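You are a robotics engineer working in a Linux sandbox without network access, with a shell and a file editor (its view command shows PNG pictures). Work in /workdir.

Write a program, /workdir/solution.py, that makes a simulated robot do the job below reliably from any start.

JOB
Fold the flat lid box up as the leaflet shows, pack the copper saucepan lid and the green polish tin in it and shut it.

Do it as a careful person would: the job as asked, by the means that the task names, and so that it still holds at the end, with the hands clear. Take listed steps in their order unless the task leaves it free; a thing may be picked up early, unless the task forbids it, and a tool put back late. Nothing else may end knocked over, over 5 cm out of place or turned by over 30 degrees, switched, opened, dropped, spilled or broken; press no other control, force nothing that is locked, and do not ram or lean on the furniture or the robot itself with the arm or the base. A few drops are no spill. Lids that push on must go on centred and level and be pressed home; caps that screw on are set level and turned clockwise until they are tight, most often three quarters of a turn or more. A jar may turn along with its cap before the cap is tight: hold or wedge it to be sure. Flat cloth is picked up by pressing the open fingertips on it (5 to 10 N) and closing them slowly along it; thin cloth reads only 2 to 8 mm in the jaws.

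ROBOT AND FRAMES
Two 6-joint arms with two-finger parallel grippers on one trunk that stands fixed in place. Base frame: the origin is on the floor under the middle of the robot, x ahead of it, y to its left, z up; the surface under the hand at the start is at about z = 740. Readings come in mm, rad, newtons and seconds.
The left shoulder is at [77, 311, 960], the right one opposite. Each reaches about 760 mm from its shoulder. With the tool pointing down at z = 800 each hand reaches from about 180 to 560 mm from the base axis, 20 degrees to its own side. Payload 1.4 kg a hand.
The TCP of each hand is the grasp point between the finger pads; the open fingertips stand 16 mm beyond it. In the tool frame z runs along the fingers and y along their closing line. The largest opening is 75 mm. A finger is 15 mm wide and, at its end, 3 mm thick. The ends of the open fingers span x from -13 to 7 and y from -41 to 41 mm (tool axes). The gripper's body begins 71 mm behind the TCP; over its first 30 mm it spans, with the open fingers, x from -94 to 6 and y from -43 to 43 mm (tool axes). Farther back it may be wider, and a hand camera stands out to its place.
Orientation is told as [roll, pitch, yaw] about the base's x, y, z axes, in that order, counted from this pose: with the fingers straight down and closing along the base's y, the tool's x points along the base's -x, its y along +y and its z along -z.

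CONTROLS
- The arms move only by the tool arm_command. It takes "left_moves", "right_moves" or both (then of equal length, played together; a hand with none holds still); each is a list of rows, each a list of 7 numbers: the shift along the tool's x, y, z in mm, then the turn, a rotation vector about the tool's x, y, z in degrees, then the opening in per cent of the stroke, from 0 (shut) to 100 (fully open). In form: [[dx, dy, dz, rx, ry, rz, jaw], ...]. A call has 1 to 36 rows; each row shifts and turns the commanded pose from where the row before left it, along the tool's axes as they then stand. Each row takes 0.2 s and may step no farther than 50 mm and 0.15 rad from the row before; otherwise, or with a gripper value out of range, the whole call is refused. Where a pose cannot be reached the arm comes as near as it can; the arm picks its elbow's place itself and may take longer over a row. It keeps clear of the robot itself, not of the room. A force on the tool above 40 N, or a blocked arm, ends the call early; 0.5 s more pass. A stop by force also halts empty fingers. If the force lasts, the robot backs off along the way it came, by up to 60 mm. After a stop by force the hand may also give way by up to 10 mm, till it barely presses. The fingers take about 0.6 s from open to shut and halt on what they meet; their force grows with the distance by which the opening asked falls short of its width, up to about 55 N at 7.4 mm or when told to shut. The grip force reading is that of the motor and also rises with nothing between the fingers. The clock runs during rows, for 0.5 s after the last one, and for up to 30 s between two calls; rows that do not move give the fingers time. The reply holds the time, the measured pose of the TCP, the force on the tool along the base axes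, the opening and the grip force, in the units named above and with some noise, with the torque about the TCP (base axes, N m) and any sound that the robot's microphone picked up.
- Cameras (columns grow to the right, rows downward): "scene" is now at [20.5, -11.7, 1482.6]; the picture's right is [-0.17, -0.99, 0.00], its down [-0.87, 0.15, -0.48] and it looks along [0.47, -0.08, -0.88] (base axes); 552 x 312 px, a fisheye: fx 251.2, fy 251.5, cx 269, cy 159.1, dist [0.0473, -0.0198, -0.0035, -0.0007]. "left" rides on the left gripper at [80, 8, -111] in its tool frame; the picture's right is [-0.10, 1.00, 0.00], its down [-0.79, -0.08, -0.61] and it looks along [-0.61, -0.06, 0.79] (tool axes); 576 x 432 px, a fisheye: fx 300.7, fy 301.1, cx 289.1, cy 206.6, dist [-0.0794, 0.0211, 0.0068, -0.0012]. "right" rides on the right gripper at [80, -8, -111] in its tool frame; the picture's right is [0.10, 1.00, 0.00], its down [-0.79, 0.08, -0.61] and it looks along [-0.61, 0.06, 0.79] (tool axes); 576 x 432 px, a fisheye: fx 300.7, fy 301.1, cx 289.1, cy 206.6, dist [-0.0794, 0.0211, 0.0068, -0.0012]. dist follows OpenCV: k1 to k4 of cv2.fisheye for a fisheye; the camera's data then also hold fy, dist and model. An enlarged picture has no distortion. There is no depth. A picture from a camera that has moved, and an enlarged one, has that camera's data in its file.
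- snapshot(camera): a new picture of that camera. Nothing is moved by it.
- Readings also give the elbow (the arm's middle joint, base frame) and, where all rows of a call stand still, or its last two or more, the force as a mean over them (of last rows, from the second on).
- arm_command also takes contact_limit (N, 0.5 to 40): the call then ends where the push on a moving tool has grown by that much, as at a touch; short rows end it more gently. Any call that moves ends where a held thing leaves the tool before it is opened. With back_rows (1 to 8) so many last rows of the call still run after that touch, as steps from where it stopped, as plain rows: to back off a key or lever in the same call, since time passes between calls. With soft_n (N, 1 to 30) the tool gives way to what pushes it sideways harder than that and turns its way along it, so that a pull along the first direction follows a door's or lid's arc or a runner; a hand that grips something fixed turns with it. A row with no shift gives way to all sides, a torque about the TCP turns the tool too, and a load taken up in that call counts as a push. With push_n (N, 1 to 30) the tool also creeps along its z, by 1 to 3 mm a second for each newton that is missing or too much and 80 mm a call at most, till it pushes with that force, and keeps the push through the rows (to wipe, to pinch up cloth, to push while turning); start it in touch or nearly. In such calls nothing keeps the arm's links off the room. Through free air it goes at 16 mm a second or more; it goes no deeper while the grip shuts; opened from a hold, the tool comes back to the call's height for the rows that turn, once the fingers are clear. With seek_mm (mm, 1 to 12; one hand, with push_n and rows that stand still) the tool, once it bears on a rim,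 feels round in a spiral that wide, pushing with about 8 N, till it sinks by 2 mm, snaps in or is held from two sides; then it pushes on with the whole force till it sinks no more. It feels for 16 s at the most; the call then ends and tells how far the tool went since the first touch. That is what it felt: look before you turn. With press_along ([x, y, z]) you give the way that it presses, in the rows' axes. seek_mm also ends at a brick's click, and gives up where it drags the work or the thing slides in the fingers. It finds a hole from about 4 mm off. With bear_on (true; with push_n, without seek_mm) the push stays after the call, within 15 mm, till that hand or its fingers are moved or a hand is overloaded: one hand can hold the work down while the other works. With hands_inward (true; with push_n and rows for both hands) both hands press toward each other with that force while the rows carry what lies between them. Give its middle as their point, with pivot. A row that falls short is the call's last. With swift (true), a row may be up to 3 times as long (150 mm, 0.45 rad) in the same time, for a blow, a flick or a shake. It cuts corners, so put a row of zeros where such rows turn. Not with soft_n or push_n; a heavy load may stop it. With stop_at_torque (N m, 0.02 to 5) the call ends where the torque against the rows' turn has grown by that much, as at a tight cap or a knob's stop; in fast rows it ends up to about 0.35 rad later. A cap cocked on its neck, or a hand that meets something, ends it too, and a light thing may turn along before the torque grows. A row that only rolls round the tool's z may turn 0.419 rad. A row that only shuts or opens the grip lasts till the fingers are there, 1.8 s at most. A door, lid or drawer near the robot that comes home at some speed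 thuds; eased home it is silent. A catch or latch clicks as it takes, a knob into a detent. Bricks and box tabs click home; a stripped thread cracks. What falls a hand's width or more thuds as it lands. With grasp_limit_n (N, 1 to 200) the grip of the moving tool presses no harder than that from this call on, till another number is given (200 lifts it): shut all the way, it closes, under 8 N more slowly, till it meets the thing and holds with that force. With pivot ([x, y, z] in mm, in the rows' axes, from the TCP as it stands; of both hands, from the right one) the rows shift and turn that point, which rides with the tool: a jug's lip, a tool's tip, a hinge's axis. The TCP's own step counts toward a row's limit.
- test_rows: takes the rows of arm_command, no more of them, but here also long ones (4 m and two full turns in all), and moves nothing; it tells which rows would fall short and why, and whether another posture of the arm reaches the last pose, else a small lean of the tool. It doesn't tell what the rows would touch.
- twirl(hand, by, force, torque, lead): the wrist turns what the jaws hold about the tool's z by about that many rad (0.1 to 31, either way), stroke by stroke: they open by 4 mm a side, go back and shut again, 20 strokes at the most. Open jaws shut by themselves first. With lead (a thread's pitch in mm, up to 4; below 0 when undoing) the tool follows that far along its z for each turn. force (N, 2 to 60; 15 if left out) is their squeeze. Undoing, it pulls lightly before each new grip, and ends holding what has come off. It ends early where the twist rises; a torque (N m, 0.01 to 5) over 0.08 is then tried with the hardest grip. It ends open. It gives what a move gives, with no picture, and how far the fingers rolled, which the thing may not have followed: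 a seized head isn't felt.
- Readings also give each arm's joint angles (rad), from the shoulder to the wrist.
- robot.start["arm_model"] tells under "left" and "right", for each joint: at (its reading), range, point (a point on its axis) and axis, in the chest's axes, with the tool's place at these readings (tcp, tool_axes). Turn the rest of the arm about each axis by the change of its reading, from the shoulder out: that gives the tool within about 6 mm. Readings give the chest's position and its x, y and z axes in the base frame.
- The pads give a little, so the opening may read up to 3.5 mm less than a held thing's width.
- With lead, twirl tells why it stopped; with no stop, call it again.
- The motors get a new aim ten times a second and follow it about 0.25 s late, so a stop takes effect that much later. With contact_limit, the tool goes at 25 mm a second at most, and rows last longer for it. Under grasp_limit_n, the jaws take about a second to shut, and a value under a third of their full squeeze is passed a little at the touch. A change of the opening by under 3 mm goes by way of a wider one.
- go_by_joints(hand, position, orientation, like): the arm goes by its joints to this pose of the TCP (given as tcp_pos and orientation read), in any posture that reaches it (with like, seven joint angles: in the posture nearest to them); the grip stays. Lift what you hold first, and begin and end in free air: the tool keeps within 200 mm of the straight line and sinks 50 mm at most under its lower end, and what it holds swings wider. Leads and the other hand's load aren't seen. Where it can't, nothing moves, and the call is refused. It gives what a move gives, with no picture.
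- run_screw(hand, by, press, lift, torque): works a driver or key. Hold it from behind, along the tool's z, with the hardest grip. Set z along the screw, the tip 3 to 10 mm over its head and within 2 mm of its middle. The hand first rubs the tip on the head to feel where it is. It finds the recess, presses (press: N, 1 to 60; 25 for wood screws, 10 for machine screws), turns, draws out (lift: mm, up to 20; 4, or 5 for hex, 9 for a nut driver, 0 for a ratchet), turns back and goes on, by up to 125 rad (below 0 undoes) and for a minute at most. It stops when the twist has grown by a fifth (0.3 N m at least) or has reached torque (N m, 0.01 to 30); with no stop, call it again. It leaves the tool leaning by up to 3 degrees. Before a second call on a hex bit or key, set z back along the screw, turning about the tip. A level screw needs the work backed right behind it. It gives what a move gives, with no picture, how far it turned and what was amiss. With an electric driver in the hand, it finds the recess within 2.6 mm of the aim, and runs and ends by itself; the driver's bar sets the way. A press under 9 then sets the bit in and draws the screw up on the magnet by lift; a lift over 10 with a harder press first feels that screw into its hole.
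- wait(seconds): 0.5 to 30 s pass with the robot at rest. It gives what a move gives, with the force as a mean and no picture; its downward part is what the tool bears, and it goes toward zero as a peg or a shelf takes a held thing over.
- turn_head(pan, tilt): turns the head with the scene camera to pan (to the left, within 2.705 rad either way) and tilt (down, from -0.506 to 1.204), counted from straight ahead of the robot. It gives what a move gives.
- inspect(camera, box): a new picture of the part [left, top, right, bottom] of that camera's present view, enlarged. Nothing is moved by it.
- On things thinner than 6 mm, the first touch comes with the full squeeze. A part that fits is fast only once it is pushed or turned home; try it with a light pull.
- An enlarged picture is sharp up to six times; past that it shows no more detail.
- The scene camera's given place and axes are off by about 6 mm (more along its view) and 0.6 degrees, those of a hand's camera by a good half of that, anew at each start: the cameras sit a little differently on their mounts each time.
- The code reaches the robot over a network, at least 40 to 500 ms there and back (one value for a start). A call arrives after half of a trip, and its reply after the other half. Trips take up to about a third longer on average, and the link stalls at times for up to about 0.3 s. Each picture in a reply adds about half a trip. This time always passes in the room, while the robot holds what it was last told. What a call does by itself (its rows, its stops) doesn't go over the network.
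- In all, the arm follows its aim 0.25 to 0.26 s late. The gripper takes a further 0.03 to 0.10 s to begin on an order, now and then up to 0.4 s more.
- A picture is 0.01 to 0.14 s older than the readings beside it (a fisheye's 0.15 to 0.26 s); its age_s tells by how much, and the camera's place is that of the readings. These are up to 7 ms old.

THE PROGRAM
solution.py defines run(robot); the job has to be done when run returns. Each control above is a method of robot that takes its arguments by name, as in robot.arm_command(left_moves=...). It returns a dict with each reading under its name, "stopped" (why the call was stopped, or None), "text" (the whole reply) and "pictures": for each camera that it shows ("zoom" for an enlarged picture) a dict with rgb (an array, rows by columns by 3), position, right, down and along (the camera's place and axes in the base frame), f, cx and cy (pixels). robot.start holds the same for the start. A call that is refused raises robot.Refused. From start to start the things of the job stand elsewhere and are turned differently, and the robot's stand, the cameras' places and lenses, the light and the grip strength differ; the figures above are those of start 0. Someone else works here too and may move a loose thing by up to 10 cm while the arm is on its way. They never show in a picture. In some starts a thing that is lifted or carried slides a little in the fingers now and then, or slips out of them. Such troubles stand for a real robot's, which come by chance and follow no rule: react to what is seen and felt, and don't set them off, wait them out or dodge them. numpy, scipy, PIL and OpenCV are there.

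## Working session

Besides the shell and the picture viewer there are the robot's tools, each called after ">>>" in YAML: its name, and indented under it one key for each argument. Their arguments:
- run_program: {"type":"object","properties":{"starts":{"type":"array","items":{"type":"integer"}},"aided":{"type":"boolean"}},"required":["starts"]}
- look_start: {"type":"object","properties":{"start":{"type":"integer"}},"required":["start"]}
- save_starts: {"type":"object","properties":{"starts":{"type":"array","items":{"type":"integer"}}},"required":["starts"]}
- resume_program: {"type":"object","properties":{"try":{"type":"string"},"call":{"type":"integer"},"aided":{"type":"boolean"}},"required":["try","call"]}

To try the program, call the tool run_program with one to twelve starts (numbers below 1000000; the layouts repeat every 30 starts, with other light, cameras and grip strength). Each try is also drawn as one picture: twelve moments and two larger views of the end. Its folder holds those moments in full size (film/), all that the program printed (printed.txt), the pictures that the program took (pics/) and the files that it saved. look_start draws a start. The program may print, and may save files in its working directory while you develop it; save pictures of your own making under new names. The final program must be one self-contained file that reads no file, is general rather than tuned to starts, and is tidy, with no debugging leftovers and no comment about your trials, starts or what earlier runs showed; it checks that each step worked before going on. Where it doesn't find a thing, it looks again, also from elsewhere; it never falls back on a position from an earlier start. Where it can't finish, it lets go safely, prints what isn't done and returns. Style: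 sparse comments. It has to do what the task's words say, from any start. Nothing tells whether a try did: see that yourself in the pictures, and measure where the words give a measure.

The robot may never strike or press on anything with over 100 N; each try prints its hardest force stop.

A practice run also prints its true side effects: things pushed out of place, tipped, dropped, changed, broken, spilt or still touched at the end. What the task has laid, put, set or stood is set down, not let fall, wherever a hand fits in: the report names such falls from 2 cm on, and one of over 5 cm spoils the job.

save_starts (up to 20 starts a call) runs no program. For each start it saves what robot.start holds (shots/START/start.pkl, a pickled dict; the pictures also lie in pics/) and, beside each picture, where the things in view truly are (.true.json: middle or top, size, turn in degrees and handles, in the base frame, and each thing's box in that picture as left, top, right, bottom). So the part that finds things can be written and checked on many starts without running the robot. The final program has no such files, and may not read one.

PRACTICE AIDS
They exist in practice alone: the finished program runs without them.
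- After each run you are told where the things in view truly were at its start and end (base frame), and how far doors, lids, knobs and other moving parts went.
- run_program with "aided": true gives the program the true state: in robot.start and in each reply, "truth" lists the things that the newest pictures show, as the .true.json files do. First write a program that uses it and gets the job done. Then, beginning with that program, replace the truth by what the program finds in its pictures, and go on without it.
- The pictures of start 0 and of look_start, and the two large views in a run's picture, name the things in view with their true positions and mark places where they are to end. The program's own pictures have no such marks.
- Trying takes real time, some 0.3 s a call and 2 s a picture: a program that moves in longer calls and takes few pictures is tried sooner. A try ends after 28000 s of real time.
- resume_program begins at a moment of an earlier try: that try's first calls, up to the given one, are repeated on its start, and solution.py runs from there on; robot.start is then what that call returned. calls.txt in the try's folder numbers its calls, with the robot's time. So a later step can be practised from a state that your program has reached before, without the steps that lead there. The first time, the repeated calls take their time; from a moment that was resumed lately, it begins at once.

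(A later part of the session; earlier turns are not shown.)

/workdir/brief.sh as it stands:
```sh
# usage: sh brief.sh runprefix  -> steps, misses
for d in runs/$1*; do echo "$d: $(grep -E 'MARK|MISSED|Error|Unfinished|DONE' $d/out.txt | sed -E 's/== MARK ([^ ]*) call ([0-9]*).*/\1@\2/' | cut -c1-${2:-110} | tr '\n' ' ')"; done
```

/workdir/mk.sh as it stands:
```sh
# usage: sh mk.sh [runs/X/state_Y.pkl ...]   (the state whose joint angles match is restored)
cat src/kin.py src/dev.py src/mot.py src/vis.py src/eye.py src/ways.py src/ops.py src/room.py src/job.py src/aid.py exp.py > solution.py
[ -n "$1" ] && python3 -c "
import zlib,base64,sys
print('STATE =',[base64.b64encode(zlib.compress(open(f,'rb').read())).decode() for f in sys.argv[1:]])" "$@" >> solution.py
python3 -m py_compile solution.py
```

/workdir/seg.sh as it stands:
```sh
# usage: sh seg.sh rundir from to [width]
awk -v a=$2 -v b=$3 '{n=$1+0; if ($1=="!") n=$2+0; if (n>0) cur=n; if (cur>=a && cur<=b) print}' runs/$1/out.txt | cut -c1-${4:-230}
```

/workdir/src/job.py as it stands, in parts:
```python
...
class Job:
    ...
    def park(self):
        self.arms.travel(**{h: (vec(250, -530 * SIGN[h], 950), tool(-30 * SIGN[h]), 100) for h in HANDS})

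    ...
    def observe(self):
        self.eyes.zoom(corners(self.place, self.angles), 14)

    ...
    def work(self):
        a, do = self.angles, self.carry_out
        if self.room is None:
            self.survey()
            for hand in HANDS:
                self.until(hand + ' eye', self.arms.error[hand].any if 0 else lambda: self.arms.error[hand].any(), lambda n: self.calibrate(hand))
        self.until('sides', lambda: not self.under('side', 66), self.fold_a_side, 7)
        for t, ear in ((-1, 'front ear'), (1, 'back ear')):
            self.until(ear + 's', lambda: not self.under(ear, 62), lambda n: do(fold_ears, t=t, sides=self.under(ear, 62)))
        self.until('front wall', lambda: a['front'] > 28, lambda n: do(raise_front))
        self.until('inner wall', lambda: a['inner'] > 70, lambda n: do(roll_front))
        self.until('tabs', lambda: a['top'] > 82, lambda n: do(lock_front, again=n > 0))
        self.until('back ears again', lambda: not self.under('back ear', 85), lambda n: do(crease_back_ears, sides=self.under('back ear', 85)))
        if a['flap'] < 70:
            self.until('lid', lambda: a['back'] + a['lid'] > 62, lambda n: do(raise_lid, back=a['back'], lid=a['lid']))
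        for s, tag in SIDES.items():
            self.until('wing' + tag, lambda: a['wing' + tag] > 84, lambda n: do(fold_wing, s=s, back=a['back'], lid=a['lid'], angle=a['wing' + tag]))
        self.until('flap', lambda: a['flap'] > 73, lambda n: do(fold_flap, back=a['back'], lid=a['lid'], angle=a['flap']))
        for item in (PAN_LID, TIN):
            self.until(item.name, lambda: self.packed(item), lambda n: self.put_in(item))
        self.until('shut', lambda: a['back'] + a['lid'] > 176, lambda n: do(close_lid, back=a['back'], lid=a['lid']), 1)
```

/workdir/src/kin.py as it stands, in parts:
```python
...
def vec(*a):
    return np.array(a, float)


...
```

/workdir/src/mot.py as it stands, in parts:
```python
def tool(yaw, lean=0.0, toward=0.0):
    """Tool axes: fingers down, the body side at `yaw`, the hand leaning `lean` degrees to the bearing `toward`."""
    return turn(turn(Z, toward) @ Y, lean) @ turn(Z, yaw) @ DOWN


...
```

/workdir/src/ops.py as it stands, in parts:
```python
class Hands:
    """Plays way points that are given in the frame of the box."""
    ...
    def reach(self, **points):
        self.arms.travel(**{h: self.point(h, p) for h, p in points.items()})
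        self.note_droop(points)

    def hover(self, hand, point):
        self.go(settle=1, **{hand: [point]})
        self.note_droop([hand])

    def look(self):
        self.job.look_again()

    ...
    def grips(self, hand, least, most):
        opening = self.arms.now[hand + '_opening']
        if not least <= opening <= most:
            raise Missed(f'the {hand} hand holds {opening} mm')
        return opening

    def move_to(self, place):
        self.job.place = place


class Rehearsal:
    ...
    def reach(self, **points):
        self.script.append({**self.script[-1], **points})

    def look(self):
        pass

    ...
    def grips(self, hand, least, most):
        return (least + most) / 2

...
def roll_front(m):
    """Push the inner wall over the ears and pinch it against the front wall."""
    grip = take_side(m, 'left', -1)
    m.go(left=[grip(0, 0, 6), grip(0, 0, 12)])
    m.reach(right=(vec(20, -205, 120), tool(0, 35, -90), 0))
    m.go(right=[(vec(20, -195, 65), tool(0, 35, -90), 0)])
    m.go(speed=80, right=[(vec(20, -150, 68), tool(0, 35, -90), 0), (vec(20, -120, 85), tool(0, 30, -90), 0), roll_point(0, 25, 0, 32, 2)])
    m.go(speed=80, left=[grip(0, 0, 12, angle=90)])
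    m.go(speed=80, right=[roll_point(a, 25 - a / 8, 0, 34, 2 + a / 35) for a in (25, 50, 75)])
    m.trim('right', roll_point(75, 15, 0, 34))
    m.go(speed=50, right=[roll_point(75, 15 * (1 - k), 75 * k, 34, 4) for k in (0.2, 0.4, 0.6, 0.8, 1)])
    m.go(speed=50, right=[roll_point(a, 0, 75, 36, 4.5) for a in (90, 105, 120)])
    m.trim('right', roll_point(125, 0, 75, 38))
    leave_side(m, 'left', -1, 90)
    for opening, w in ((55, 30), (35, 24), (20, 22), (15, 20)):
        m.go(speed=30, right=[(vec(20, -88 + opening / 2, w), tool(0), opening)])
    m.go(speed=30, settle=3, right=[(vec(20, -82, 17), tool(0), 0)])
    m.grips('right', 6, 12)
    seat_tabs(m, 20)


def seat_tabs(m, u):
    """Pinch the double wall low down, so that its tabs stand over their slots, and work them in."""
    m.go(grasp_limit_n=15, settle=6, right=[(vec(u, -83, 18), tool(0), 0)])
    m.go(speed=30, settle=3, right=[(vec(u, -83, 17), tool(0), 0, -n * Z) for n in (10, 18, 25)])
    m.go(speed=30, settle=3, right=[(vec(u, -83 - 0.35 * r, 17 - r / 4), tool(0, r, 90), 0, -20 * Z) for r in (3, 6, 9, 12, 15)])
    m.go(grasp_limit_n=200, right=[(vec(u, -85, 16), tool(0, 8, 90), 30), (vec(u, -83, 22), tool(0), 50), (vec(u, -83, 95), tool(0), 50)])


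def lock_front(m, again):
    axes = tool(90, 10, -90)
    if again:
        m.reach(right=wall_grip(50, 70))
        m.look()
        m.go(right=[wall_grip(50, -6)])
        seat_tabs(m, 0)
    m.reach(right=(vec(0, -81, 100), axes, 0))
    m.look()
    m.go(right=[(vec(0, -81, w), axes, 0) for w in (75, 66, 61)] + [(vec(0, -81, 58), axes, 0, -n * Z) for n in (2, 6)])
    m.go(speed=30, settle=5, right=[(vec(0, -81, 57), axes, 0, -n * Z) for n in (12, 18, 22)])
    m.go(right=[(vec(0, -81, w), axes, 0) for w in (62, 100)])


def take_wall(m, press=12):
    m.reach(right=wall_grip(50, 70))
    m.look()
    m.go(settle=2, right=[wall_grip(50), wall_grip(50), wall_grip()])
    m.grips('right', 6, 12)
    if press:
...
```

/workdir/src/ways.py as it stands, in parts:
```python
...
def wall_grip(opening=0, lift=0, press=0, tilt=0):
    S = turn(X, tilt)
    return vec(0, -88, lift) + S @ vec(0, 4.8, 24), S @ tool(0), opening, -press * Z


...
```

```bash
cd /workdir && cat > ed.py <<'E'
def sub(f,a,b,n=1):
    f='src/'+f+'.py'; s=open(f).read(); assert s.count(a)>=1,(f,a); open(f,'w').write(s.replace(a,b) if n==0 else s.replace(a,b,n))
def fn(f,name,new,indent=''):
    """replace a whole def (or append when missing)"""
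    import re
    f='src/'+f+'.py'; s=open(f).read()
    m=re.search(r'^'+indent+r'def '+name+r'\(.*?\n(?=\n*(?:'+(indent+r'\S|' if indent else '')+r'\S|\Z))',s,re.S|re.M)
    assert m,name
    new=new.strip('\n')+'\n' if new else ''
    open(f,'w').write(s[:m.start()]+new+(s[m.end():] if new else s[m.end():].lstrip('\n')))
E
python3 - <<'E'
from ed import *
fn('ops','seat_tabs','''
def seat_tabs(m, u):
    """Pinch the double wall, so that its tabs stand over their slots, and roll the hand to drag them in."""
    m.go(grasp_limit_n=32, settle=4, right=[(vec(u, -83, 22), tool(0), 0)])
    m.grips('right', 6, 12)
    m.go(speed=30, settle=3, right=[(vec(u, -83, 22), tool(0), 0, -8 * Z)]
         + [(vec(u, -83 - 0.3 * r, 22 - r / 6), tool(0, r, 90), 0, -15 * Z) for r in range(0, 28, 3)])
    m.go(grasp_limit_n=200, right=[(vec(u, -86, 20), tool(0, 20, 90), 40), (vec(u, -80, 24), tool(0), 50), (vec(u, -80, 95), tool(0), 50)])
''')
fn('ops','lock_front','''
def lock_front(m, again):
    """Press on the wall's top till the tabs click, then on its inner edge to send them right home."""
    def point(w, press=0, lean=10):
        return vec(0, -81, w), tool(90, lean, -90), 0, -press * Z
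    if again:
        m.reach(right=wall_grip(50, 70))
        m.look()
        m.go(right=[wall_grip(50, -2)])
        seat_tabs(m, 0)
    m.reach(right=point(100))
    m.look()
    m.hover('right', point(70))
    m.go(speed=30, settle=4, right=[point(61), point(58, 2), point(58, 6), point(57, 12), point(57, 17), point(57, 21)])
    if m.clicked():
        m.go(speed=30, settle=4, right=[point(57, 21, lean) for lean in (6, 2, -2, -6)])
        m.go(right=[point(57, 8, -6), point(60, 0, -6)])
    m.go(right=[point(64), point(100)])
''')
sub('ops','''    def move_to(self, place):
        self.job.place = place
''','''    def clicked(self):
        return self.arms.clicked

    def move_to(self, place):
        self.job.place = place
''')
sub('ops','''    def move_to(self, place):
        pass
''','''    def clicked(self):
        return True

    def move_to(self, place):
        pass
''')
sub('ops','''    m.go(speed=30, settle=3, right=[(vec(20, -82, 17), tool(0), 0)])
    m.grips('right', 6, 12)
''','''    m.go(speed=30, settle=3, right=[(vec(20, -82, 19), tool(0), 0)])
''')
sub('job',"lambda: a['top'] > 82","lambda: self.arms.clicked")
E
cat > exp.py <<'E'


Job.observe, Job.packed = _true_observe, _true_packed


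def go(job, a, robot):
    job.park(); job.observe()
    lock_front(Hands(job), False)
E
sh mk.sh runs/055_start2/state_end.pkl; tail -2 runs/055_start2/calls.txt | cut -c1-100
```

```text
231 452.4 s arm_command
232 454.6 s arm_command
```

>>> resume_program:
  try: "055_start2"
  call: 232
  aided: true

```text
start 2: the program ran to its end; ended at 473 s after 10 calls; force stops 0; side effects: none; picture: runs/056_start2/film.png
truly, at the start (base frame, mm): flat lid box middle [457.0, -174.0, 741.0], turned 34.0 degrees; copper saucepan lid middle [578.0, 359.0, 755.0], turned -129.0 degrees; flat lid box inside top [456.0, -172.0, 743.0], turned 34.0 degrees; green polish tin middle [411.0, -450.0, 749.0], turned -179.0 degrees; flat lid box left side middle [351.0, -247.0, 741.0], turned to 0.0 degrees (shut 90.0, open 0.0); flat lid box lid middle [331.0, 11.0, 741.0], turned to -0.0 degrees (shut 90.0, open 0.0); flat lid box left lid wing middle [232.0, -54.0, 741.0], turned to 0.0 degrees (shut 90.0, open 0.0); flat lid box lid flap middle [272.0, 97.0, 741.0], turned to 0.0 degrees (shut 90.0, open 0.0); flat lid box left back ear middle [287.0, -154.0, 741.0], turned to 0.0 degrees (shut 90.0, open 0.0); flat lid box left front ear middle [415.0, -339.0, 741.0], turned to -0.0 degrees (shut 90.0, open 0.0); flat lid box back wall middle [393.0, -79.0, 741.0], turned to -0.0 degrees (shut 90.0, open 0.0); flat lid box right lid wing middle [427.0, 80.0, 741.0], turned to 0.0 degrees (shut 90.0, open 0.0); flat lid box front wall middle [522.0, -268.0, 741.0], turned to -0.0 degrees (shut 90.0, open 0.0); flat lid box wall top middle [540.0, -293.0, 741.0], turned to -0.0 degrees (shut 90.0, open 0.0); flat lid box right back ear middle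 [500.0, -8.0, 741.0], turned to 0.0 degrees (shut 90.0, open 0.0); flat lid box inner wall middle [557.0, -318.0, 741.0], turned to -0.0 degrees (shut 90.0, open 0.0)
truly, at the end (base frame, mm): flat lid box middle [412.0, -118.0, 742.0], turned 2.0 degrees; copper saucepan lid middle [578.0, 359.0, 755.0], turned -129.0 degrees; flat lid box inside top [411.0, -117.0, 743.0], turned 2.0 degrees; green polish tin middle [377.0, -442.0, 749.0], turned -177.0 degrees; flat lid box wall top middle [415.0, -202.0, 797.0], turned to 85.6 degrees (shut 90.0, open 0.0); flat lid box inner wall middle [415.0, -198.0, 770.0], turned to 93.6 degrees (shut 90.0, open 0.0); flat lid box front wall middle [415.0, -205.0, 769.0], turned to 89.5 degrees (shut 90.0, open 0.0); flat lid box left front ear middle [342.0, -205.0, 770.0], turned to 89.6 degrees (shut 90.0, open 0.0); flat lid box right side middle [513.0, -114.0, 769.0], turned to 89.0 degrees (shut 90.0, open 0.0); flat lid box left side middle [310.0, -122.0, 769.0], turned to 89.0 degrees (shut 90.0, open 0.0); flat lid box right back ear middle [482.0, -24.0, 770.0], turned to 74.4 degrees (shut 90.0, open 0.0); flat lid box left back ear middle [334.0, -29.0, 770.0], turned to 72.4 degrees (shut 90.0, open 0.0); flat lid box back wall middle [407.0, -4.0, 742.0], turned to -0.2 degrees (shut 90.0, open 0.0); flat lid box lid middle [403.0, 105.0, 741.0], turned to 0.1 degrees (shut 90.0, open 0.0); flat lid box right lid wing middle [521.0, 113.0, 742.0], turned to 0.1 degrees (shut 90.0, open 0.0); flat lid box left lid wing middle [284.0, 103.0, 742.0], turned to 0.2 degrees (shut 90.0, open 0.0)
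truly, parts that move: flat lid box left side turns from 90 (shut) to 0 (open) degrees: 0 at the start, 0 to 89 on the way, 89 at the end; flat lid box lid turns from 90 (shut) to 0 (open) degrees: -0 at the start, -0.1 to 0.1 on the way, 0.1 at the end; flat lid box left lid wing turns from 90 (shut) to 0 (open) degrees: 0 at the start, 0 to 0.2 on the way, 0.2 at the end; flat lid box lid flap turns from 90 (shut) to 0 (open) degrees: 0 at the start, 0 to 0.1 on the way, 0.1 at the end; flat lid box left back ear turns from 90 (shut) to 0 (open) degrees: 0 at the start, 0 to 72.5 on the way, 72.4 at the end; flat lid box left front ear turns from 90 (shut) to 0 (open) degrees: -0 at the start, -0 to 89.6 on the way, 89.6 at the end; flat lid box back wall turns from 90 (shut) to 0 (open) degrees: -0 at the start, -0.2 to 0.1 on the way, -0.2 at the end; flat lid box right lid wing turns from 90 (shut) to 0 (open) degrees: 0 at the start, 0 to 0.1 on the way, 0.1 at the end
```

```bash
cd /workdir; cut -c1-200 runs/056*/out.txt
```

```text
236 lock_front r at [-1 -79.5 100.8] o0.0 g45 err [-1 1 1] F [2 1 2]  | 412,-118,0 y2 t0 S-=88 S+=88 FE-=90 BE-=72 BE+=74 FW=90 WT=75 IW=104
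238 hover r at [-0.9 -80.2 69.5] o0.0 g45 err [-1 1 -0] F [-0 1 2]  |
   ! 239 heard: click, click | heard: click, click
239 lock_front r at [-3.8 -81.2 54.5] o0.0 g45 err [8 -0 10] F [1 1 26]  | S-=89 S+=89 WT=80 IW=99
240 lock_front r at [-3 -79.4 54.1] o0.0 g45 err [ 7 -13 14] F [-0 1 25]  | WT=85 IW=94
241 lock_front r at [ 0.5 -79.4 59.3] o0.0 g45 err [0 2 -0] F [2 2 -0]  | 412,-118,1 WT=86
242 lock_front r at [ 0.6 -79.6 95.7] o0.0 g46 err [1 1 -4] F [2 1 -2]  |
== MARK end call 242 time 473.2 | 412,-118,1 y2 t0 S-=89 S+=89 FE-=90 BE-=72 BE+=74 FW=90 WT=86 IW=94
real time 12.543021202087402 calls 242
```

```bash
cd /workdir && cat > exp.py <<'E'


Job.observe, Job.packed = _true_observe, _true_packed


def go(job, a, robot):
    job.work()
E
sh mk.sh
```

```text
(no output)
```

>>> run_program:
  starts: [43,50,6,39,48,33]
  aided: true

```text
start 43: the program ran to its end; ended at 1032 s after 501 calls; force stops 1, the hardest at 40 N; side effects: none; picture: runs/057_start43/film.png
truly, at the start (base frame, mm): flat lid box middle [326.0, -14.0, 741.0], turned 14.0 degrees; copper saucepan lid middle [329.0, 412.0, 755.0], turned 5.0 degrees; flat lid box inside top [325.0, -12.0, 743.0], turned 14.0 degrees; green polish tin middle [259.0, -358.0, 749.0], turned 58.0 degrees; flat lid box back wall middle [298.0, 97.0, 741.0], turned to -0.0 degrees (shut 90.0, open 0.0); flat lid box front wall middle [353.0, -125.0, 741.0], turned to -0.0 degrees (shut 90.0, open 0.0); flat lid box wall top middle [361.0, -154.0, 741.0], turned to -0.0 degrees (shut 90.0, open 0.0); flat lid box inner wall middle [368.0, -184.0, 741.0], turned to -0.0 degrees (shut 90.0, open 0.0); flat lid box lid middle [272.0, 203.0, 741.0], turned to -0.0 degrees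 (shut 90.0, open 0.0); flat lid box left front ear middle [228.0, -154.0, 741.0], turned to -0.0 degrees (shut 90.0, open 0.0); flat lid box right back ear middle [424.0, 127.0, 741.0], turned to 0.0 degrees (shut 90.0, open 0.0); flat lid box left side middle [200.0, -45.0, 741.0], turned to 0.0 degrees (shut 90.0, open 0.0); flat lid box left back ear middle [174.0, 65.0, 741.0], turned to 0.0 degrees (shut 90.0, open 0.0); flat lid box right lid wing middle [386.0, 235.0, 741.0], turned to 0.0 degrees (shut 90.0, open 0.0); flat lid box left lid wing middle [156.0, 178.0, 741.0], turned to 0.0 degrees (shut 90.0, open 0.0); flat lid box right front ear middle [478.0, -92.0, 741.0], turned to -0.0 degrees (shut 90.0, open 0.0)
truly, at the end (base frame, mm): flat lid box middle [355.0, -40.0, 741.0], turned -1.0 degrees; copper saucepan lid middle [382.0, -32.0, 758.0], turned -88.0 degrees; flat lid box inside top [355.0, -38.0, 743.0], turned -1.0 degrees
truly, parts that move: flat lid box back wall turns from 90 (shut) to 0 (open) degrees: -0 at the start, -2.5 to 90.1 on the way, 88 at the end; flat lid box front wall turns from 90 (shut) to 0 (open) degrees: -0 at the start, -0 to 90.5 on the way, 89.5 at the end; flat lid box wall top turns from 90 (shut) to 0 (open) degrees: -0 at the start, -0 to 97 on the way, 82.4 at the end; flat lid box inner wall turns from 90 (shut) to 0 (open) degrees: -0 at the start, -0 to 108.1 on the way, 96.8 at the end; flat lid box lid turns from 90 (shut) to 0 (open) degrees: -0 at the start, -1.1 to 92 on the way, 92 at the end; flat lid box left front ear turns from 90 (shut) to 0 (open) degrees: -0 at the start, -0.6 to 132.7 on the way, 89.6 at the end; flat lid box right back ear turns from 90 (shut) to 0 (open) degrees: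 0 at the start, -6.3 to 167.8 on the way, 92.5 at the end; flat lid box left side turns from 90 (shut) to 0 (open) degrees: 0 at the start, 0 to 134.5 on the way, 88.8 at the end

start 50: the program ran to its end; ended at 614 s after 340 calls; force stops 1, the hardest at 40 N; side effects: none; picture: runs/057_start50/film.png
truly, at the start (base frame, mm): flat lid box middle [486.0, 41.0, 741.0], turned 18.0 degrees; copper saucepan lid middle [504.0, 495.0, 755.0], turned 114.0 degrees; flat lid box inside top [485.0, 42.0, 743.0], turned 18.0 degrees; green polish tin middle [505.0, -271.0, 749.0], turned -50.0 degrees; flat lid box lid flap middle [387.0, 353.0, 741.0], turned to 0.0 degrees (shut 90.0, open 0.0); flat lid box lid middle [419.0, 253.0, 741.0], turned to -0.0 degrees (shut 90.0, open 0.0); flat lid box left lid wing middle [305.0, 221.0, 741.0], turned to 0.0 degrees (shut 90.0, open 0.0); flat lid box right lid wing middle [530.0, 292.0, 741.0], turned to 0.0 degrees (shut 90.0, open 0.0); flat lid box left front ear middle [397.0, -106.0, 741.0], turned to -0.0 degrees (shut 90.0, open 0.0)
truly, at the end (base frame, mm): flat lid box middle [447.0, -78.0, 742.0], turned -10.0 degrees; copper saucepan lid middle [504.0, 495.0, 755.0], turned 114.0 degrees; flat lid box inside top [447.0, -76.0, 743.0], turned -10.0 degrees; green polish tin middle [508.0, -410.0, 749.0], turned -51.0 degrees; flat lid box inner wall middle [424.0, -202.0, 806.0], turned to 51.2 degrees (shut 90.0, open 0.0); flat lid box wall top middle [423.0, -208.0, 778.0], turned to 18.8 degrees (shut 90.0, open 0.0); flat lid box left front ear middle [352.0, -153.0, 775.0], turned to 74.8 degrees (shut 90.0, open 0.0); flat lid box front wall middle [428.0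, -184.0, 758.0], turned to 37.2 degrees (shut 90.0, open 0.0); flat lid box lid flap middle [506.0, 245.0, 742.0], turned to 0.9 degrees (shut 90.0, open 0.0); flat lid box left lid wing middle [371.0, 167.0, 742.0], turned to 0.6 degrees (shut 90.0, open 0.0)
truly, parts that move: flat lid box lid flap turns from 90 (shut) to 0 (open) degrees: 0 at the start, 0 to 1 on the way, 0.9 at the end; flat lid box lid turns from 90 (shut) to 0 (open) degrees: -0 at the start, -1.2 to 1.3 on the way, 0 at the end; flat lid box left lid wing turns from 90 (shut) to 0 (open) degrees: 0 at the start, 0 to 0.7 on the way, 0.6 at the end; flat lid box right lid wing turns from 90 (shut) to 0 (open) degrees: 0 at the start, 0 to 0.1 on the way, 0.1 at the end; flat lid box left front ear turns from 90 (shut) to 0 (open) degrees: -0 at the start, -0.7 to 132 on the way, 74.8 at the end; flat lid box back wall turns from 90 (shut) to 0 (open) degrees: -0 at the start, -2.6 to 1.1 on the way, -0 at the end; flat lid box left back ear turns from 90 (shut) to 0 (open) degrees: 0 at the start, -0.6 to 134.9 on the way, 75.4 at the end; flat lid box right back ear turns from 90 (shut) to 0 (open) degrees: 0 at the start, -4.7 to 136.1 on the way, 75 at the end

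start 6: the program ran to its end; ended at 495 s after 255 calls; force stops 0; side effects: none; picture: runs/057_start6/film.png
truly, at the start (base frame, mm): flat lid box middle [364.0, -111.0, 741.0], turned 8.0 degrees; copper saucepan lid middle [351.0, 386.0, 755.0], turned -89.0 degrees; flat lid box inside top [364.0, -110.0, 743.0], turned 8.0 degrees; green polish tin middle [282.0, -383.0, 749.0], turned -31.0 degrees; flat lid box front wall middle [380.0, -225.0, 741.0], turned to -0.0 degrees (shut 90.0, open 0.0); flat lid box wall top middle [385.0, -255.0, 741.0], turned to -0.0 degrees (shut 90.0, open 0.0); flat lid box inner wall middle [389.0, -285.0, 741.0], turned to -0.0 degrees (shut 90.0, open 0.0); flat lid box left front ear middle [252.0, -241.0, 741.0], turned to -0.0 degrees (shut 90.0, open 0.0); flat lid box left side middle [236.0, -130.0, 741.0], turned to 0.0 degrees (shut 90.0, open 0.0); flat lid box right front ear middle [508.0, -205.0, 741.0], turned to -0.0 degrees (shut 90.0, open 0.0); flat lid box right side middle [492.0, -93.0, 741.0], turned to 0.0 degrees (shut 90.0, open 0.0); flat lid box lid flap middle [318.0, 213.0, 741.0], turned to 0.0 degrees (shut 90.0, open 0.0); flat lid box back wall middle [348.0, 2.0, 741.0], turned to -0.0 degrees (shut 90.0, open 0.0); flat lid box left back ear middle [221.0, -18.0, 741.0], turned to 0.0 degrees (shut 90.0, open 0.0); flat lid box right back ear middle [476.0, 18.0, 741.0], turned to 0.0 degrees (shut 90.0, open 0.0); flat lid box lid middle [333.0, 110.0, 741.0], turned to 0.0 degrees (shut 90.0, open 0.0)
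truly, at the end (base frame, mm): flat lid box middle [377.0, -102.0, 741.0], turned 10.0 degrees; copper saucepan lid middle [351.0, 386.0, 755.0], turned -89.0 degrees; flat lid box inside top [377.0, -100.0, 743.0], turned 10.0 degrees; green polish tin middle [290.0, -442.0, 749.0], turned -31.0 degrees; flat lid box inner wall middle [407.0, -275.0, 742.0], turned to -0.0 degrees (shut 90.0, open 0.0); flat lid box left front ear middle [312.0, -205.0, 776.0], turned to 74.8 degrees (shut 90.0, open 0.0); flat lid box wall top middle [402.0, -245.0, 742.0], turned to -0.0 degrees (shut 90.0, open 0.0); flat lid box front wall middle [397.0, -214.0, 742.0], turned to 0.0 degrees (shut 90.0, open 0.0); flat lid box lid flap middle [321.0, 221.0, 741.0], turned to 0.0 degrees (shut 90.0, open 0.0)
truly, parts that move: flat lid box front wall turns from 90 (shut) to 0 (open) degrees: -0 at the start, -0 to 0.2 on the way, 0 at the end; flat lid box wall top turns from 90 (shut) to 0 (open) degrees: -0 at the start, -0 to -0 on the way, -0 at the end; flat lid box inner wall turns from 90 (shut) to 0 (open) degrees: -0 at the start, -0 to -0 on the way, -0 at the end; flat lid box left front ear turns from 90 (shut) to 0 (open) degrees: -0 at the start, -6.7 to 131.7 on the way, 74.8 at the end; flat lid box left side turns from 90 (shut) to 0 (open) degrees: 0 at the start, 0 to 138 on the way, 74.5 at the end; flat lid box right front ear turns from 90 (shut) to 0 (open) degrees: -0 at the start, -5.6 to 134 on the way, 76.1 at the end; flat lid box right side turns from 90 (shut) to 0 (open) degrees: 0 at the start, 0 to 137.4 on the way, 75 at the end; flat lid box lid flap turns from 90 (shut) to 0 (open) degrees: 0 at the start, 0 to 0 on the way, 0 at the end

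start 39: the program ran to its end; ended at 802 s after 416 calls; force stops 0; side effects: none; picture: runs/057_start39/film.png
truly, at the start (base frame, mm): flat lid box middle [509.0, 12.0, 741.0], turned 28.0 degrees; copper saucepan lid middle [724.0, 340.0, 755.0], turned -136.0 degrees; flat lid box inside top [508.0, 13.0, 743.0], turned 28.0 degrees; green polish tin middle [601.0, -287.0, 749.0], turned 64.0 degrees; flat lid box lid flap middle [358.0, 302.0, 741.0], turned to 0.0 degrees (shut 90.0, open 0.0); flat lid box right lid wing middle [509.0, 267.0, 741.0], turned to 0.0 degrees (shut 90.0, open 0.0); flat lid box lid middle [406.0, 210.0, 741.0], turned to -0.0 degrees (shut 90.0, open 0.0); flat lid box left lid wing middle [299.0, 158.0, 741.0], turned to 0.0 degrees (shut 90.0, open 0.0); flat lid box left front ear middle [447.0, -148.0, 741.0], turned to -0.0 degrees (shut 90.0, open 0.0)
truly, at the end (base frame, mm): flat lid box middle [387.0, -7.0, 741.0], turned 7.0 degrees; copper saucepan lid middle [416.0, -1.0, 758.0], turned 152.0 degrees; flat lid box inside top [386.0, -5.0, 743.0], turned 7.0 degrees
truly, parts that move: flat lid box lid flap turns from 90 (shut) to 0 (open) degrees: 0 at the start, -20.8 to 138.7 on the way, 88.2 at the end; flat lid box right lid wing turns from 90 (shut) to 0 (open) degrees: 0 at the start, 0 to 154.5 on the way, 89.1 at the end; flat lid box lid turns from 90 (shut) to 0 (open) degrees: -0 at the start, -1 to 91.6 on the way, 91.6 at the end; flat lid box left lid wing turns from 90 (shut) to 0 (open) degrees: 0 at the start, 0 to 154.9 on the way, 89.2 at the end; flat lid box left front ear turns from 90 (shut) to 0 (open) degrees: -0 at the start, -0.1 to 134.1 on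 the way, 89.6 at the end; flat lid box back wall turns from 90 (shut) to 0 (open) degrees: -0 at the start, -2.4 to 90.5 on the way, 88.1 at the end; flat lid box left back ear turns from 90 (shut) to 0 (open) degrees: 0 at the start, -0.1 to 164.2 on the way, 92.9 at the end; flat lid box right back ear turns from 90 (shut) to 0 (open) degrees: 0 at the start, -4.5 to 167.1 on the way, 90.7 at the end

start 48: the program ran to its end; ended at 652 s after 326 calls; force stops 0; side effects: none; picture: runs/057_start48/film.png
truly, at the start (base frame, mm): flat lid box middle [479.0, 108.0, 741.0], turned 6.0 degrees; copper saucepan lid middle [607.0, 599.0, 755.0], turned -127.0 degrees; flat lid box inside top [479.0, 110.0, 743.0], turned 6.0 degrees; green polish tin middle [436.0, -167.0, 749.0], turned 66.0 degrees; flat lid box left front ear middle [362.0, -17.0, 741.0], turned to -0.0 degrees (shut 90.0, open 0.0); flat lid box left side middle [351.0, 95.0, 741.0], turned to 0.0 degrees (shut 90.0, open 0.0); flat lid box front wall middle [491.0, -6.0, 741.0], turned to -0.0 degrees (shut 90.0, open 0.0); flat lid box wall top middle [494.0, -36.0, 741.0], turned to -0.0 degrees (shut 90.0, open 0.0); flat lid box inner wall middle [497.0, -67.0, 741.0], turned to -0.0 degrees (shut 90.0, open 0.0); flat lid box left back ear middle [339.0, 207.0, 741.0], turned to 0.0 degrees (shut 90.0, open 0.0); flat lid box left lid wing middle [338.0, 321.0, 741.0], turned to 0.0 degrees (shut 90.0, open 0.0); flat lid box lid flap middle [445.0, 434.0, 741.0], turned to 0.0 degrees (shut 90.0, open 0.0); flat lid box back wall middle [467.0, 222.0, 741.0], turned to -0.0 degrees (shut 90.0, open 0.0); flat lid box right front ear middle [619.0, 10.0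, 741.0], turned to -0.0 degrees (shut 90.0, open 0.0); flat lid box lid middle [456.0, 330.0, 741.0], turned to 0.0 degrees (shut 90.0, open 0.0); flat lid box right side middle [608.0, 122.0, 741.0], turned to 0.0 degrees (shut 90.0, open 0.0)
truly, at the end (base frame, mm): flat lid box middle [427.0, -45.0, 741.0], turned -28.0 degrees; copper saucepan lid middle [607.0, 599.0, 755.0], turned -127.0 degrees; flat lid box inside top [428.0, -44.0, 743.0], turned -28.0 degrees; green polish tin middle [462.0, -447.0, 749.0], turned 65.0 degrees; flat lid box inner wall middle [361.0, -168.0, 790.0], turned to 35.7 degrees (shut 90.0, open 0.0); flat lid box left lid wing middle [429.0, 211.0, 742.0], turned to 0.7 degrees (shut 90.0, open 0.0); flat lid box wall top middle [360.0, -169.0, 761.0], turned to 45.3 degrees (shut 90.0, open 0.0)
truly, parts that move: flat lid box left front ear turns from 90 (shut) to 0 (open) degrees: -0 at the start, -0.2 to 133.9 on the way, 75.9 at the end; flat lid box left side turns from 90 (shut) to 0 (open) degrees: 0 at the start, 0 to 133.7 on the way, 76.6 at the end; flat lid box front wall turns from 90 (shut) to 0 (open) degrees: -0 at the start, -0 to 90.5 on the way, 16.8 at the end; flat lid box wall top turns from 90 (shut) to 0 (open) degrees: -0 at the start, -0 to 96.9 on the way, 45.3 at the end; flat lid box inner wall turns from 90 (shut) to 0 (open) degrees: -0 at the start, -0 to 80.4 on the way, 35.7 at the end; flat lid box left back ear turns from 90 (shut) to 0 (open) degrees: 0 at the start, 0 to 134.4 on the way, 75.9 at the end; flat lid box left lid wing turns from 90 (shut) to 0 (open) degrees: 0 at the start, 0 to 0.8 on the way, 0.7 at the end; flat lid box lid flap turns from 90 (shut) to 0 (open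) degrees: 0 at the start, 0 to 0 on the way, 0 at the end

start 33: the program ran to its end; ended at 735 s after 401 calls; force stops 3, the hardest at 41 N; side effects: none; picture: runs/057_start33/film.png
truly, at the start (base frame, mm): flat lid box middle [491.0, 97.0, 741.0], turned -1.0 degrees; copper saucepan lid middle [557.0, 531.0, 755.0], turned -41.0 degrees; flat lid box inside top [491.0, 98.0, 743.0], turned -1.0 degrees; green polish tin middle [393.0, -323.0, 749.0], turned 76.0 degrees; flat lid box lid flap middle [497.0, 424.0, 741.0], turned to 0.0 degrees (shut 90.0, open 0.0); flat lid box left lid wing middle [377.0, 326.0, 741.0], turned to 0.0 degrees (shut 90.0, open 0.0); flat lid box lid middle [495.0, 320.0, 741.0], turned to 0.0 degrees (shut 90.0, open 0.0); flat lid box left back ear middle [364.0, 212.0, 741.0], turned to 0.0 degrees (shut 90.0, open 0.0); flat lid box inner wall middle [487.0, -79.0, 741.0], turned to -0.0 degrees (shut 90.0, open 0.0)
truly, at the end (base frame, mm): flat lid box middle [428.0, -42.0, 742.0], turned -26.0 degrees; copper saucepan lid middle [557.0, 531.0, 755.0], turned -41.0 degrees; flat lid box inside top [429.0, -40.0, 743.0], turned -26.0 degrees; green polish tin middle [428.0, -433.0, 749.0], turned 75.0 degrees; flat lid box inner wall middle [366.0, -171.0, 804.0], turned to 20.9 degrees (shut 90.0, open 0.0); flat lid box left lid wing middle [420.0, 214.0, 742.0], turned to 0.7 degrees (shut 90.0, open 0.0); flat lid box wall top middle [370.0, -163.0, 775.0], turned to 21.8 degrees (shut 90.0, open 0.0)
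truly, parts that move: flat lid box lid flap turns from 90 (shut) to 0 (open) degrees: 0 at the start, 0 to 0 on the way, 0 at the end; flat lid box left lid wing turns from 90 (shut) to 0 (open) degrees: 0 at the start, 0 to 0.8 on the way, 0.7 at the end; flat lid box lid turns from 90 (shut) to 0 (open) degrees: 0 at the start, -0.4 to 0.3 on the way, 0 at the end; flat lid box left back ear turns from 90 (shut) to 0 (open) degrees: 0 at the start, -14.4 to 133.8 on the way, 74.5 at the end; flat lid box inner wall turns from 90 (shut) to 0 (open) degrees: -0 at the start, -0 to 38.2 on the way, 20.9 at the end; flat lid box left side turns from 90 (shut) to 0 (open) degrees: 0 at the start, 0 to 141.7 on the way, 76.9 at the end; flat lid box back wall turns from 90 (shut) to 0 (open) degrees: -0 at the start, -1.5 to 0.5 on the way, -0 at the end; flat lid box left front ear turns from 90 (shut) to 0 (open) degrees: -0 at the start, -14.4 to 131.3 on the way, 74.2 at the end
```

```bash
cd /workdir; sh brief.sh 057
```

```text
runs/057_start33: left_eye0@21 right_eye0@37 sides0@65 sides1@93 sides2@109 sides3@147 front_ears0@174 back_ears0@212 front_wall0@240 MISSED inner wall stopped in row 10 (right hand): the force on the tool passed its limit at 41 N (the readings inner_wall0@288 MISSED inner wall stopped in row 8 (right hand): the force on the tool passed its limit at 41 N (the readings  inner_wall1@326 MISSED inner wall stopped in row 7 (right hand): the force on the tool passed its limit at 40 N (the readings  inner_wall2@364 MISSED inner wall the right hand holds 14.5 mm inner_wall3@401 <run_path>.Unfinished: inner wall end@401 
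runs/057_start39: left_eye0@21 right_eye0@37 sides0@65 sides1@93 sides2@132 front_ears0@150 back_ears0@168 front_wall0@203 inner_wall0@240 back_ears_again0@258 lid0@285 wing+0@306 wing-0@327 flap0@347 saucepan_lid0@377 polish_tin0@393 shut0@416 end@416 
runs/057_start43: left_eye0@21 right_eye0@37 sides0@72 MISSED sides stopped in row 2 (right hand): the force on the tool passed its limit at 40 N (the readings are f sides1@94 sides2@122 sides3@151 sides4@179 sides5@195 front_ears0@224 back_ears0@242 front_wall0@270 inner_wall0@306 back_ears_again0@324 lid0@341 lid1@355 lid2@369 wing+0@390 wing-0@411 flap0@431 saucepan_lid0@454 polish_tin0@478 shut0@501 end@501 
runs/057_start48: left_eye0@21 right_eye0@37 sides0@72 sides1@117 front_ears0@144 back_ears0@172 front_wall0@200 MISSED inner wall the right hand holds 17.4 mm inner_wall0@245 MISSED inner wall the right hand holds 0.0 mm inner_wall1@272 MISSED inner wall the right hand holds 0.0 mm inner_wall2@299 MISSED inner wall the right hand holds 0.0 mm inner_wall3@326 <run_path>.Unfinished: inner wall end@326 
runs/057_start50: left_eye0@21 right_eye0@37 sides0@65 MISSED sides stopped in row 5 (right hand): the force on the tool passed its limit at 40 N (the readings are f sides1@84 sides2@113 sides3@158 front_ears0@176 back_ears0@194 front_wall0@222 inner_wall0@259 MISSED inner wall the right hand holds 0.0 mm inner_wall1@286 MISSED inner wall the right hand holds 0.0 mm inner_wall2@313 MISSED inner wall the right hand holds 0.0 mm inner_wall3@340 <run_path>.Unfinished: inner wall end@340 
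runs/057_start6: left_eye0@21 right_eye0@37 sides0@72 MISSED sides right hand out of reach, approached as far as the arm can: row 2 (row 2: the arm would meet the r sides1@85 sides2@118 sides3@157 front_ears0@186 back_ears0@203 back_ears1@220 back_ears2@237 back_ears3@255 <run_path>.Unfinished: back ears end@255 
```

```bash
cd /workdir && sh seg.sh 057_start33 227 284 170 | grep -v -E "take_side|leave_side|shift_by"; echo; sh seg.sh 057_start48 227 242 170; echo;  sh seg.sh 057_start50 241 259 170
```

```text
228 raise_front r at [ 9.7 -196.9 91.8] o72.9 g0 err [2 -3 1] F [0 -0 3]  | 440,22,1
229 raise_front l at [-107.5 30.6 63.7] o2.1 g57 err [-1 0 -2] F [6 -2 -3] r at [ 12.4 -195.9 51.2] o72.9 g0 err [1 -2 0] F [-1 -1 2]  | 437,23,23 t9 S-=66
230 hover r at [ 12.8 -195.9 40.5] o72.9 g0 err [2 -2 1] F [0 -1 2]  |
231 raise_front r at [ 11.9 -167.7 38.4] o72.9 g0 err [1 -2 1] F [-3 -2 3]  | 437,24,23
232 raise_front l at [-109.9 30.7 22.5] o2.1 g57 err [16 -10 12] F [-4 1 23]  | 438,24,1 t1 S-=75 FW=6 WT=3 IW=2
233 raise_front r at [ 2.4 -104.9 67.5] o73.4 g1 err [1 -8 -6] F [-0 -4 1]  | 445,32,3 y-16 t2 S-=76 FW=39 WT=5
234 raise_front r at [ 3.9 -59.3 70.3] o73.4 g1 err [-1 -11 -3] F [-5 -8 1]  | 445,32,0 t0 S-=74 S+=75 FE-=87 FE+=87 FW=83 WT=3
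235 raise_front r at [ 4.1 -61.8 67.2] o73.1 g1 err [0 -9 -2] F [1 -1 2]  | FE-=86 FW=80
236 raise_front r at [ 2.7 -62.7 64.6] o73.1 g1 err [0 -9 -3] F [2 -0 1]  | 445,31,0 FE-=85 FE+=86 FW=77
237 raise_front r at [ 2.2 -153.5 125.6] o72.9 g0 err [1 -1 -1] F [1 -0 -3]  | y-17 FE-=74 FE+=78 FW=41 WT=4
== MARK front_wall0 call 240 time 454.6 | 445,28,0 y-17 t0 
>> inner wall 0
plan [437.6  22.1 -17.4] -> [420. -48. -28.] 18 ['right', 1]
243 pick r at [ 59.1 -352 74.4] o72.9 g0 err [1 -2 0] F [-2 0 1]  |
polish tin [ 388.1 -329.6] [ 384.6 -331.3] [393.0, -323.0, 749.0]
245 pick r at [ 55 -354.1 27.2] o72.9 g0 err [2 -0 1] F [-0 -0 3]  |
246 pick r at [ 51.4 -354.2 3.7] o45.8 g61 err [1 -1 1] F [-4 -1 2]  |
grip 45.8 [ 380.4 -331.3  743.7] [-4.1, 0.5, 2.0]
247 set_aside r at [116.3 -449.2 4.2] o45.8 g60 err [2 -1 1] F [0 0 1]  |
248 set_aside r at [116 -449.4 71.7] o67.6 g0 err [2 -1 -1] F [-3 1 -3]  |
plan [420.6 -46.9 -27.4] -> [420.6 -46.9 -27.4] 18 None
263 roll_front l at [-109.9 32 21.6] o2.1 g60 err [19 -9 12] F [-1 -3 16]  | 430,-42,0
264 roll_front r at [ 20 -206.8 120.7] o0.0 g42 err [2 -2 1] F [3 0 -0]  |
265 roll_front r at [ 19.6 -195.6 66.8] o0.0 g43 err [2 -1 2] F [-0 -2 3]  |
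266 roll_front r at [15.3 -93.9 96.1] o0.0 g42 err [0 -6 -1] F [-4 -5 -0]  | 434,-38,1 y-26 S+=75 FE-=88 FE+=88 FW=84 WT=6 IW=2
267 roll_front l at [-104.2 29.2 22.6] o2.1 g60 err [8 -8 9] F [-3 2 16]  | S-=90 FE-=89
268 roll_front r at [14.7 -59.3 72.6] o0.0 g42 err [-1 -2 4] F [-3 -7 7]  | 434,-38,0 S+=78 FE-=90 FE+=102 FW=90 WT=51 IW=13
269 roll_front r at [14.3 -58 71.3] o0.0 g42 err [-2 -5 3] F [-3 -7 6]  | S+=79 FE+=104 WT=55
270 roll_front r at [14.7 -88.8 72.8] o74.8 g0 err [-1 4 4] F [-4 -4 4]  | S+=82 FE+=100 FW=89 WT=60 IW=10
271 roll_front r at [14.8 -91.8 44.8] o75.0 g0 err [0 12 6] F [-0 1 8]  | S+=90 FE+=91 FW=87 WT=94 IW=21
272 roll_front r at [14.6 -93.3 41.3] o75.0 g0 err [1 11 6] F [-1 2 9]  | S+=91 FE+=90 FW=88 WT=93 IW=29
   ! 274 stopped in row 7 (right hand): the held thing left the tool; the commanded pose is now the measured one
   ! 275 stopped in row 1 (right hand): the held thing left the tool; the commanded pose is now the measured one
276 roll_front r at [15 -92.5 30.8] o55.0 g0 err [0 -2 1] F [-1 -1 0] gap54 | 445,-16,1 S-=81 S+=79 FE-=80 FE+=79 BE-=75 FW=52 WT=55 IW=31
277 roll_front r at [ 14.9 -114.1 22.6] o35.4 g0 err [-0 -1 -1] F [3 5 -2]  | 452,-5,1 y-27 FE-=78 FE+=78 BE+=76 FW=45 WT=51 IW=29
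   ! 278 stopped in row 2 (right hand): the held thing left the tool; the commanded pose is now the measured one
279 roll_front r at [ 13.9 -117.3 23.9] o20.0 g3 err [-1 4 2] F [2 2 4]  | S-=79 FE-=76 FE+=77 FW=44 WT=45 IW=23
280 roll_front r at [ 14.5 -117 25.7] o16.3 g20 err [-1 6 6] F [1 3 12]  | S-=78 FW=47 WT=42 IW=18
281 roll_front r at [ 11.7 -106.7 33.1] o6.4 g44 err [-4 18 15] F [0 -0 24]  | S-=75 S+=76 FE-=82 FE+=83 FW=68 WT=18 IW=6
282 seat_tabs r at [ 12.9 -105.5 34.4] o6.0 g30 err [-2 20 13] F [1 2 22]  | FE-=83 FW=69 WT=16
   ! 283 stopped in row 10 (right hand): the force on the tool passed its limit at 41 N (the readings are from after the stop); the commanded pose is now the measured one
MISSED inner wall stopped in row 10 (right hand): the force on the tool passed its limit at 41 N (the readings are from after the stop); the commanded pose is now the mea

227 roll_front l at [-101.4 29.9 23.2] o2.2 g50 err [8 -9 11] F [-2 1 16]  | 428,-45,0 S-=90 FE-=89 FW=86
228 roll_front r at [17.8 -56.5 72.7] o0.0 g36 err [-2 -1 3] F [-3 -6 6]  | S+=79 FE-=90 FE+=102 FW=90 WT=52 IW=14
229 roll_front r at [17.6 -55.5 71.7] o0.0 g36 err [-3 -3 3] F [-3 -7 6]  | S+=80 FE+=103 WT=54
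230 roll_front r at [17.6 -86.4 72.5] o75.1 g0 err [-1 5 2] F [-5 -6 4]  | 429,-45,0 S+=82 FE+=100 WT=61 IW=11
231 roll_front r at [17.5 -90.1 44.8] o75.1 g0 err [0 13 5] F [-2 2 7]  | S+=90 FE-=89 FE+=89 FW=87 WT=92 IW=23
232 roll_front r at [17.3 -92 39.1] o75.1 g0 err [1 12 3] F [3 4 5]  | FE-=90 FE+=90 WT=91 IW=34
233 leave_side l at [-106.7 26.6 92.1] o50.0 g0 err [1 -2 -1] F [0 -0 -3]  | 428,-45,0 FW=88 WT=92
234 roll_front r at [17.4 -60.5 32.4] o55.1 g2 err [-0 -2 2] F [-2 -3 4] gap53 | 426,-51,0 S-=89 S+=89 FE-=89 FE+=89 FW=87 IW=28
   ! 235 stopped in row 2 (right hand): the held thing left the tool; the commanded pose is now the measured one
236 roll_front r at [18.1 -71.7 25.8] o32.9 g4 err [0 1 1] F [-1 0 2]  | 429,-47,0 y-28 S-=90 S+=90 FE-=90 FE+=90 FW=89 WT=97 IW=47
237 roll_front r at [18 -78.9 24.9] o21.1 g8 err [0 6 2] F [2 6 4]  | 431,-43,0 IW=63
238 roll_front r at [17 -80.3 24.5] o18.9 g43 err [0 7 4] F [1 3 7]  | 432,-43,0 S-=89 WT=91 IW=72
239 roll_front r at [16.7 -80.6 24.4] o17.8 g50 err [-0 9 5] F [3 2 8]  | S+=89 WT=87 IW=77
240 seat_tabs r at [18 -81.3 25 ] o17.4 g29 err [0 8 2] F [3 4 3]  | 431,-43,0 WT=85 IW=80
MISSED inner wall the right hand holds 17.4 mm
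241 back_off l at [-109.8 32.9 91.9] o68.5 g0 err [0 -0 -0] F [-0 -0 0] r at [17.7 -70.8 25.8] o36.6 g1 err [0 1 1] F [-2 -3 1]  | 427,-52,1 S-=88 S+=88 FE-=89 FE+=89 FW=
242 back_off l at [-109.8 50.2 128.5] o68.5 g0 err [-0 0 -1] F [3 0 -0] r at [18.3 -79.8 68.8] o36.3 g0 err [0 -1 -2] F [-1 -2 -0]  | 430,-46,0 S-=83 S+=83 FE-=85 FE+=85 

241 roll_front r at [17.2 -81.2 95.5] o0.0 g39 err [-2 -3 -6] F [0 -1 -2]  | y-8 S-=73 S+=75 FE-=90 FE+=90 FW=90 WT=6 IW=3
242 roll_front l at [-101.9 36.1 24.3] o2.1 g55 err [ 9 -13 12] F [-3 1 17]  | S-=90
243 roll_front r at [16 -46.9 72.9] o0.0 g39 err [-3 -0 -0] F [-3 -5 5]  | 443,-61,0 S+=80 FE+=105 WT=56 IW=14
244 roll_front r at [16.3 -46.7 71.9] o0.0 g40 err [-5 -1 -0] F [4 -1 5]  | FE+=106 WT=58
245 roll_front r at [16.9 -73.6 71.4] o74.9 g1 err [-2 9 -2] F [-3 -1 3]  | S+=83 FE+=100 FW=89 WT=64 IW=13
246 roll_front r at [17.5 -80.3 43.5] o74.9 g1 err [-1 14 -0] F [-5 1 6]  | S+=90 FE-=89 FE+=89 FW=84 WT=87 IW=27
247 roll_front r at [17.6 -81.3 40 ] o74.9 g0 err [-2 15 0] F [-1 3 6]  | FW=85 WT=85 IW=34
248 leave_side l at [-109.6 36.7 91.4] o50.4 g0 err [-0 2 -4] F [1 -1 -2]  | 443,-62,0 WT=84 IW=36
249 roll_front r at [15.5 -60.2 33.4] o56.7 g23 err [-3 -4 -1] F [6 2 5] gap53 | S-=88 S+=88 FW=86 WT=76 IW=39
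250 roll_front r at [16.9 -68.5 23.3] o39.9 g26 err [-3 -1 -5] F [4 3 -0]  | 442,-60,6 t3 S-=87 S+=87 FE-=90 FE+=90 FW=90 WT=3 IW=133 BW=-3
   ! 251 stopped in row 2 (right hand): the held thing left the tool; the commanded pose is now the measured one
252 roll_front r at [17.5 -77 24.9] o19.9 g2 err [-1 1 -1] F [6 3 -2]  | 444,-57,6 t2 S-=88 S+=88 WT=50 IW=116
253 roll_front r at [16.6 -78.3 24.5] o16.4 g8 err [-0 1 0] F [4 2 0]  | 445,-59,5 BE+=75 WT=53
254 roll_front r at [16.2 -82.4 24 ] o8.4 g32 err [1 0 1] F [-4 -1 -0]  | 447,-57,8 t0 WT=59 IW=120 BW=-2
255 seat_tabs r at [16.1 -83.2 24.5] o8.4 g32 err [1 -0 -2] F [-0 0 -2]  | 447,-58,8
256 seat_tabs r at [15.1 -87 13.9] o19.2 g36 err [-3 13 11] F [-1 -4 16] gap28 | 454,-35,0 y-9 WT=66 IW=114
257 seat_tabs r at [16.6 -61 98.4] o51.1 g12 err [2 -2 -1] F [-1 0 -2]  | 444,-79,58 y-8 t8 S-=85 S+=85 FE-=88 FE+=88 FW=81 WT=15 IW=100
== MARK inner_wall0 call 259 time 480.9 | 448,-63,1 y-8 t0 FE-=77 FW=52 WT=19 IW=67
>> inner wall 1
plan [439.7 -66.1  -8.4] -> [439.7 -66.1  -8.4] 18 None
```

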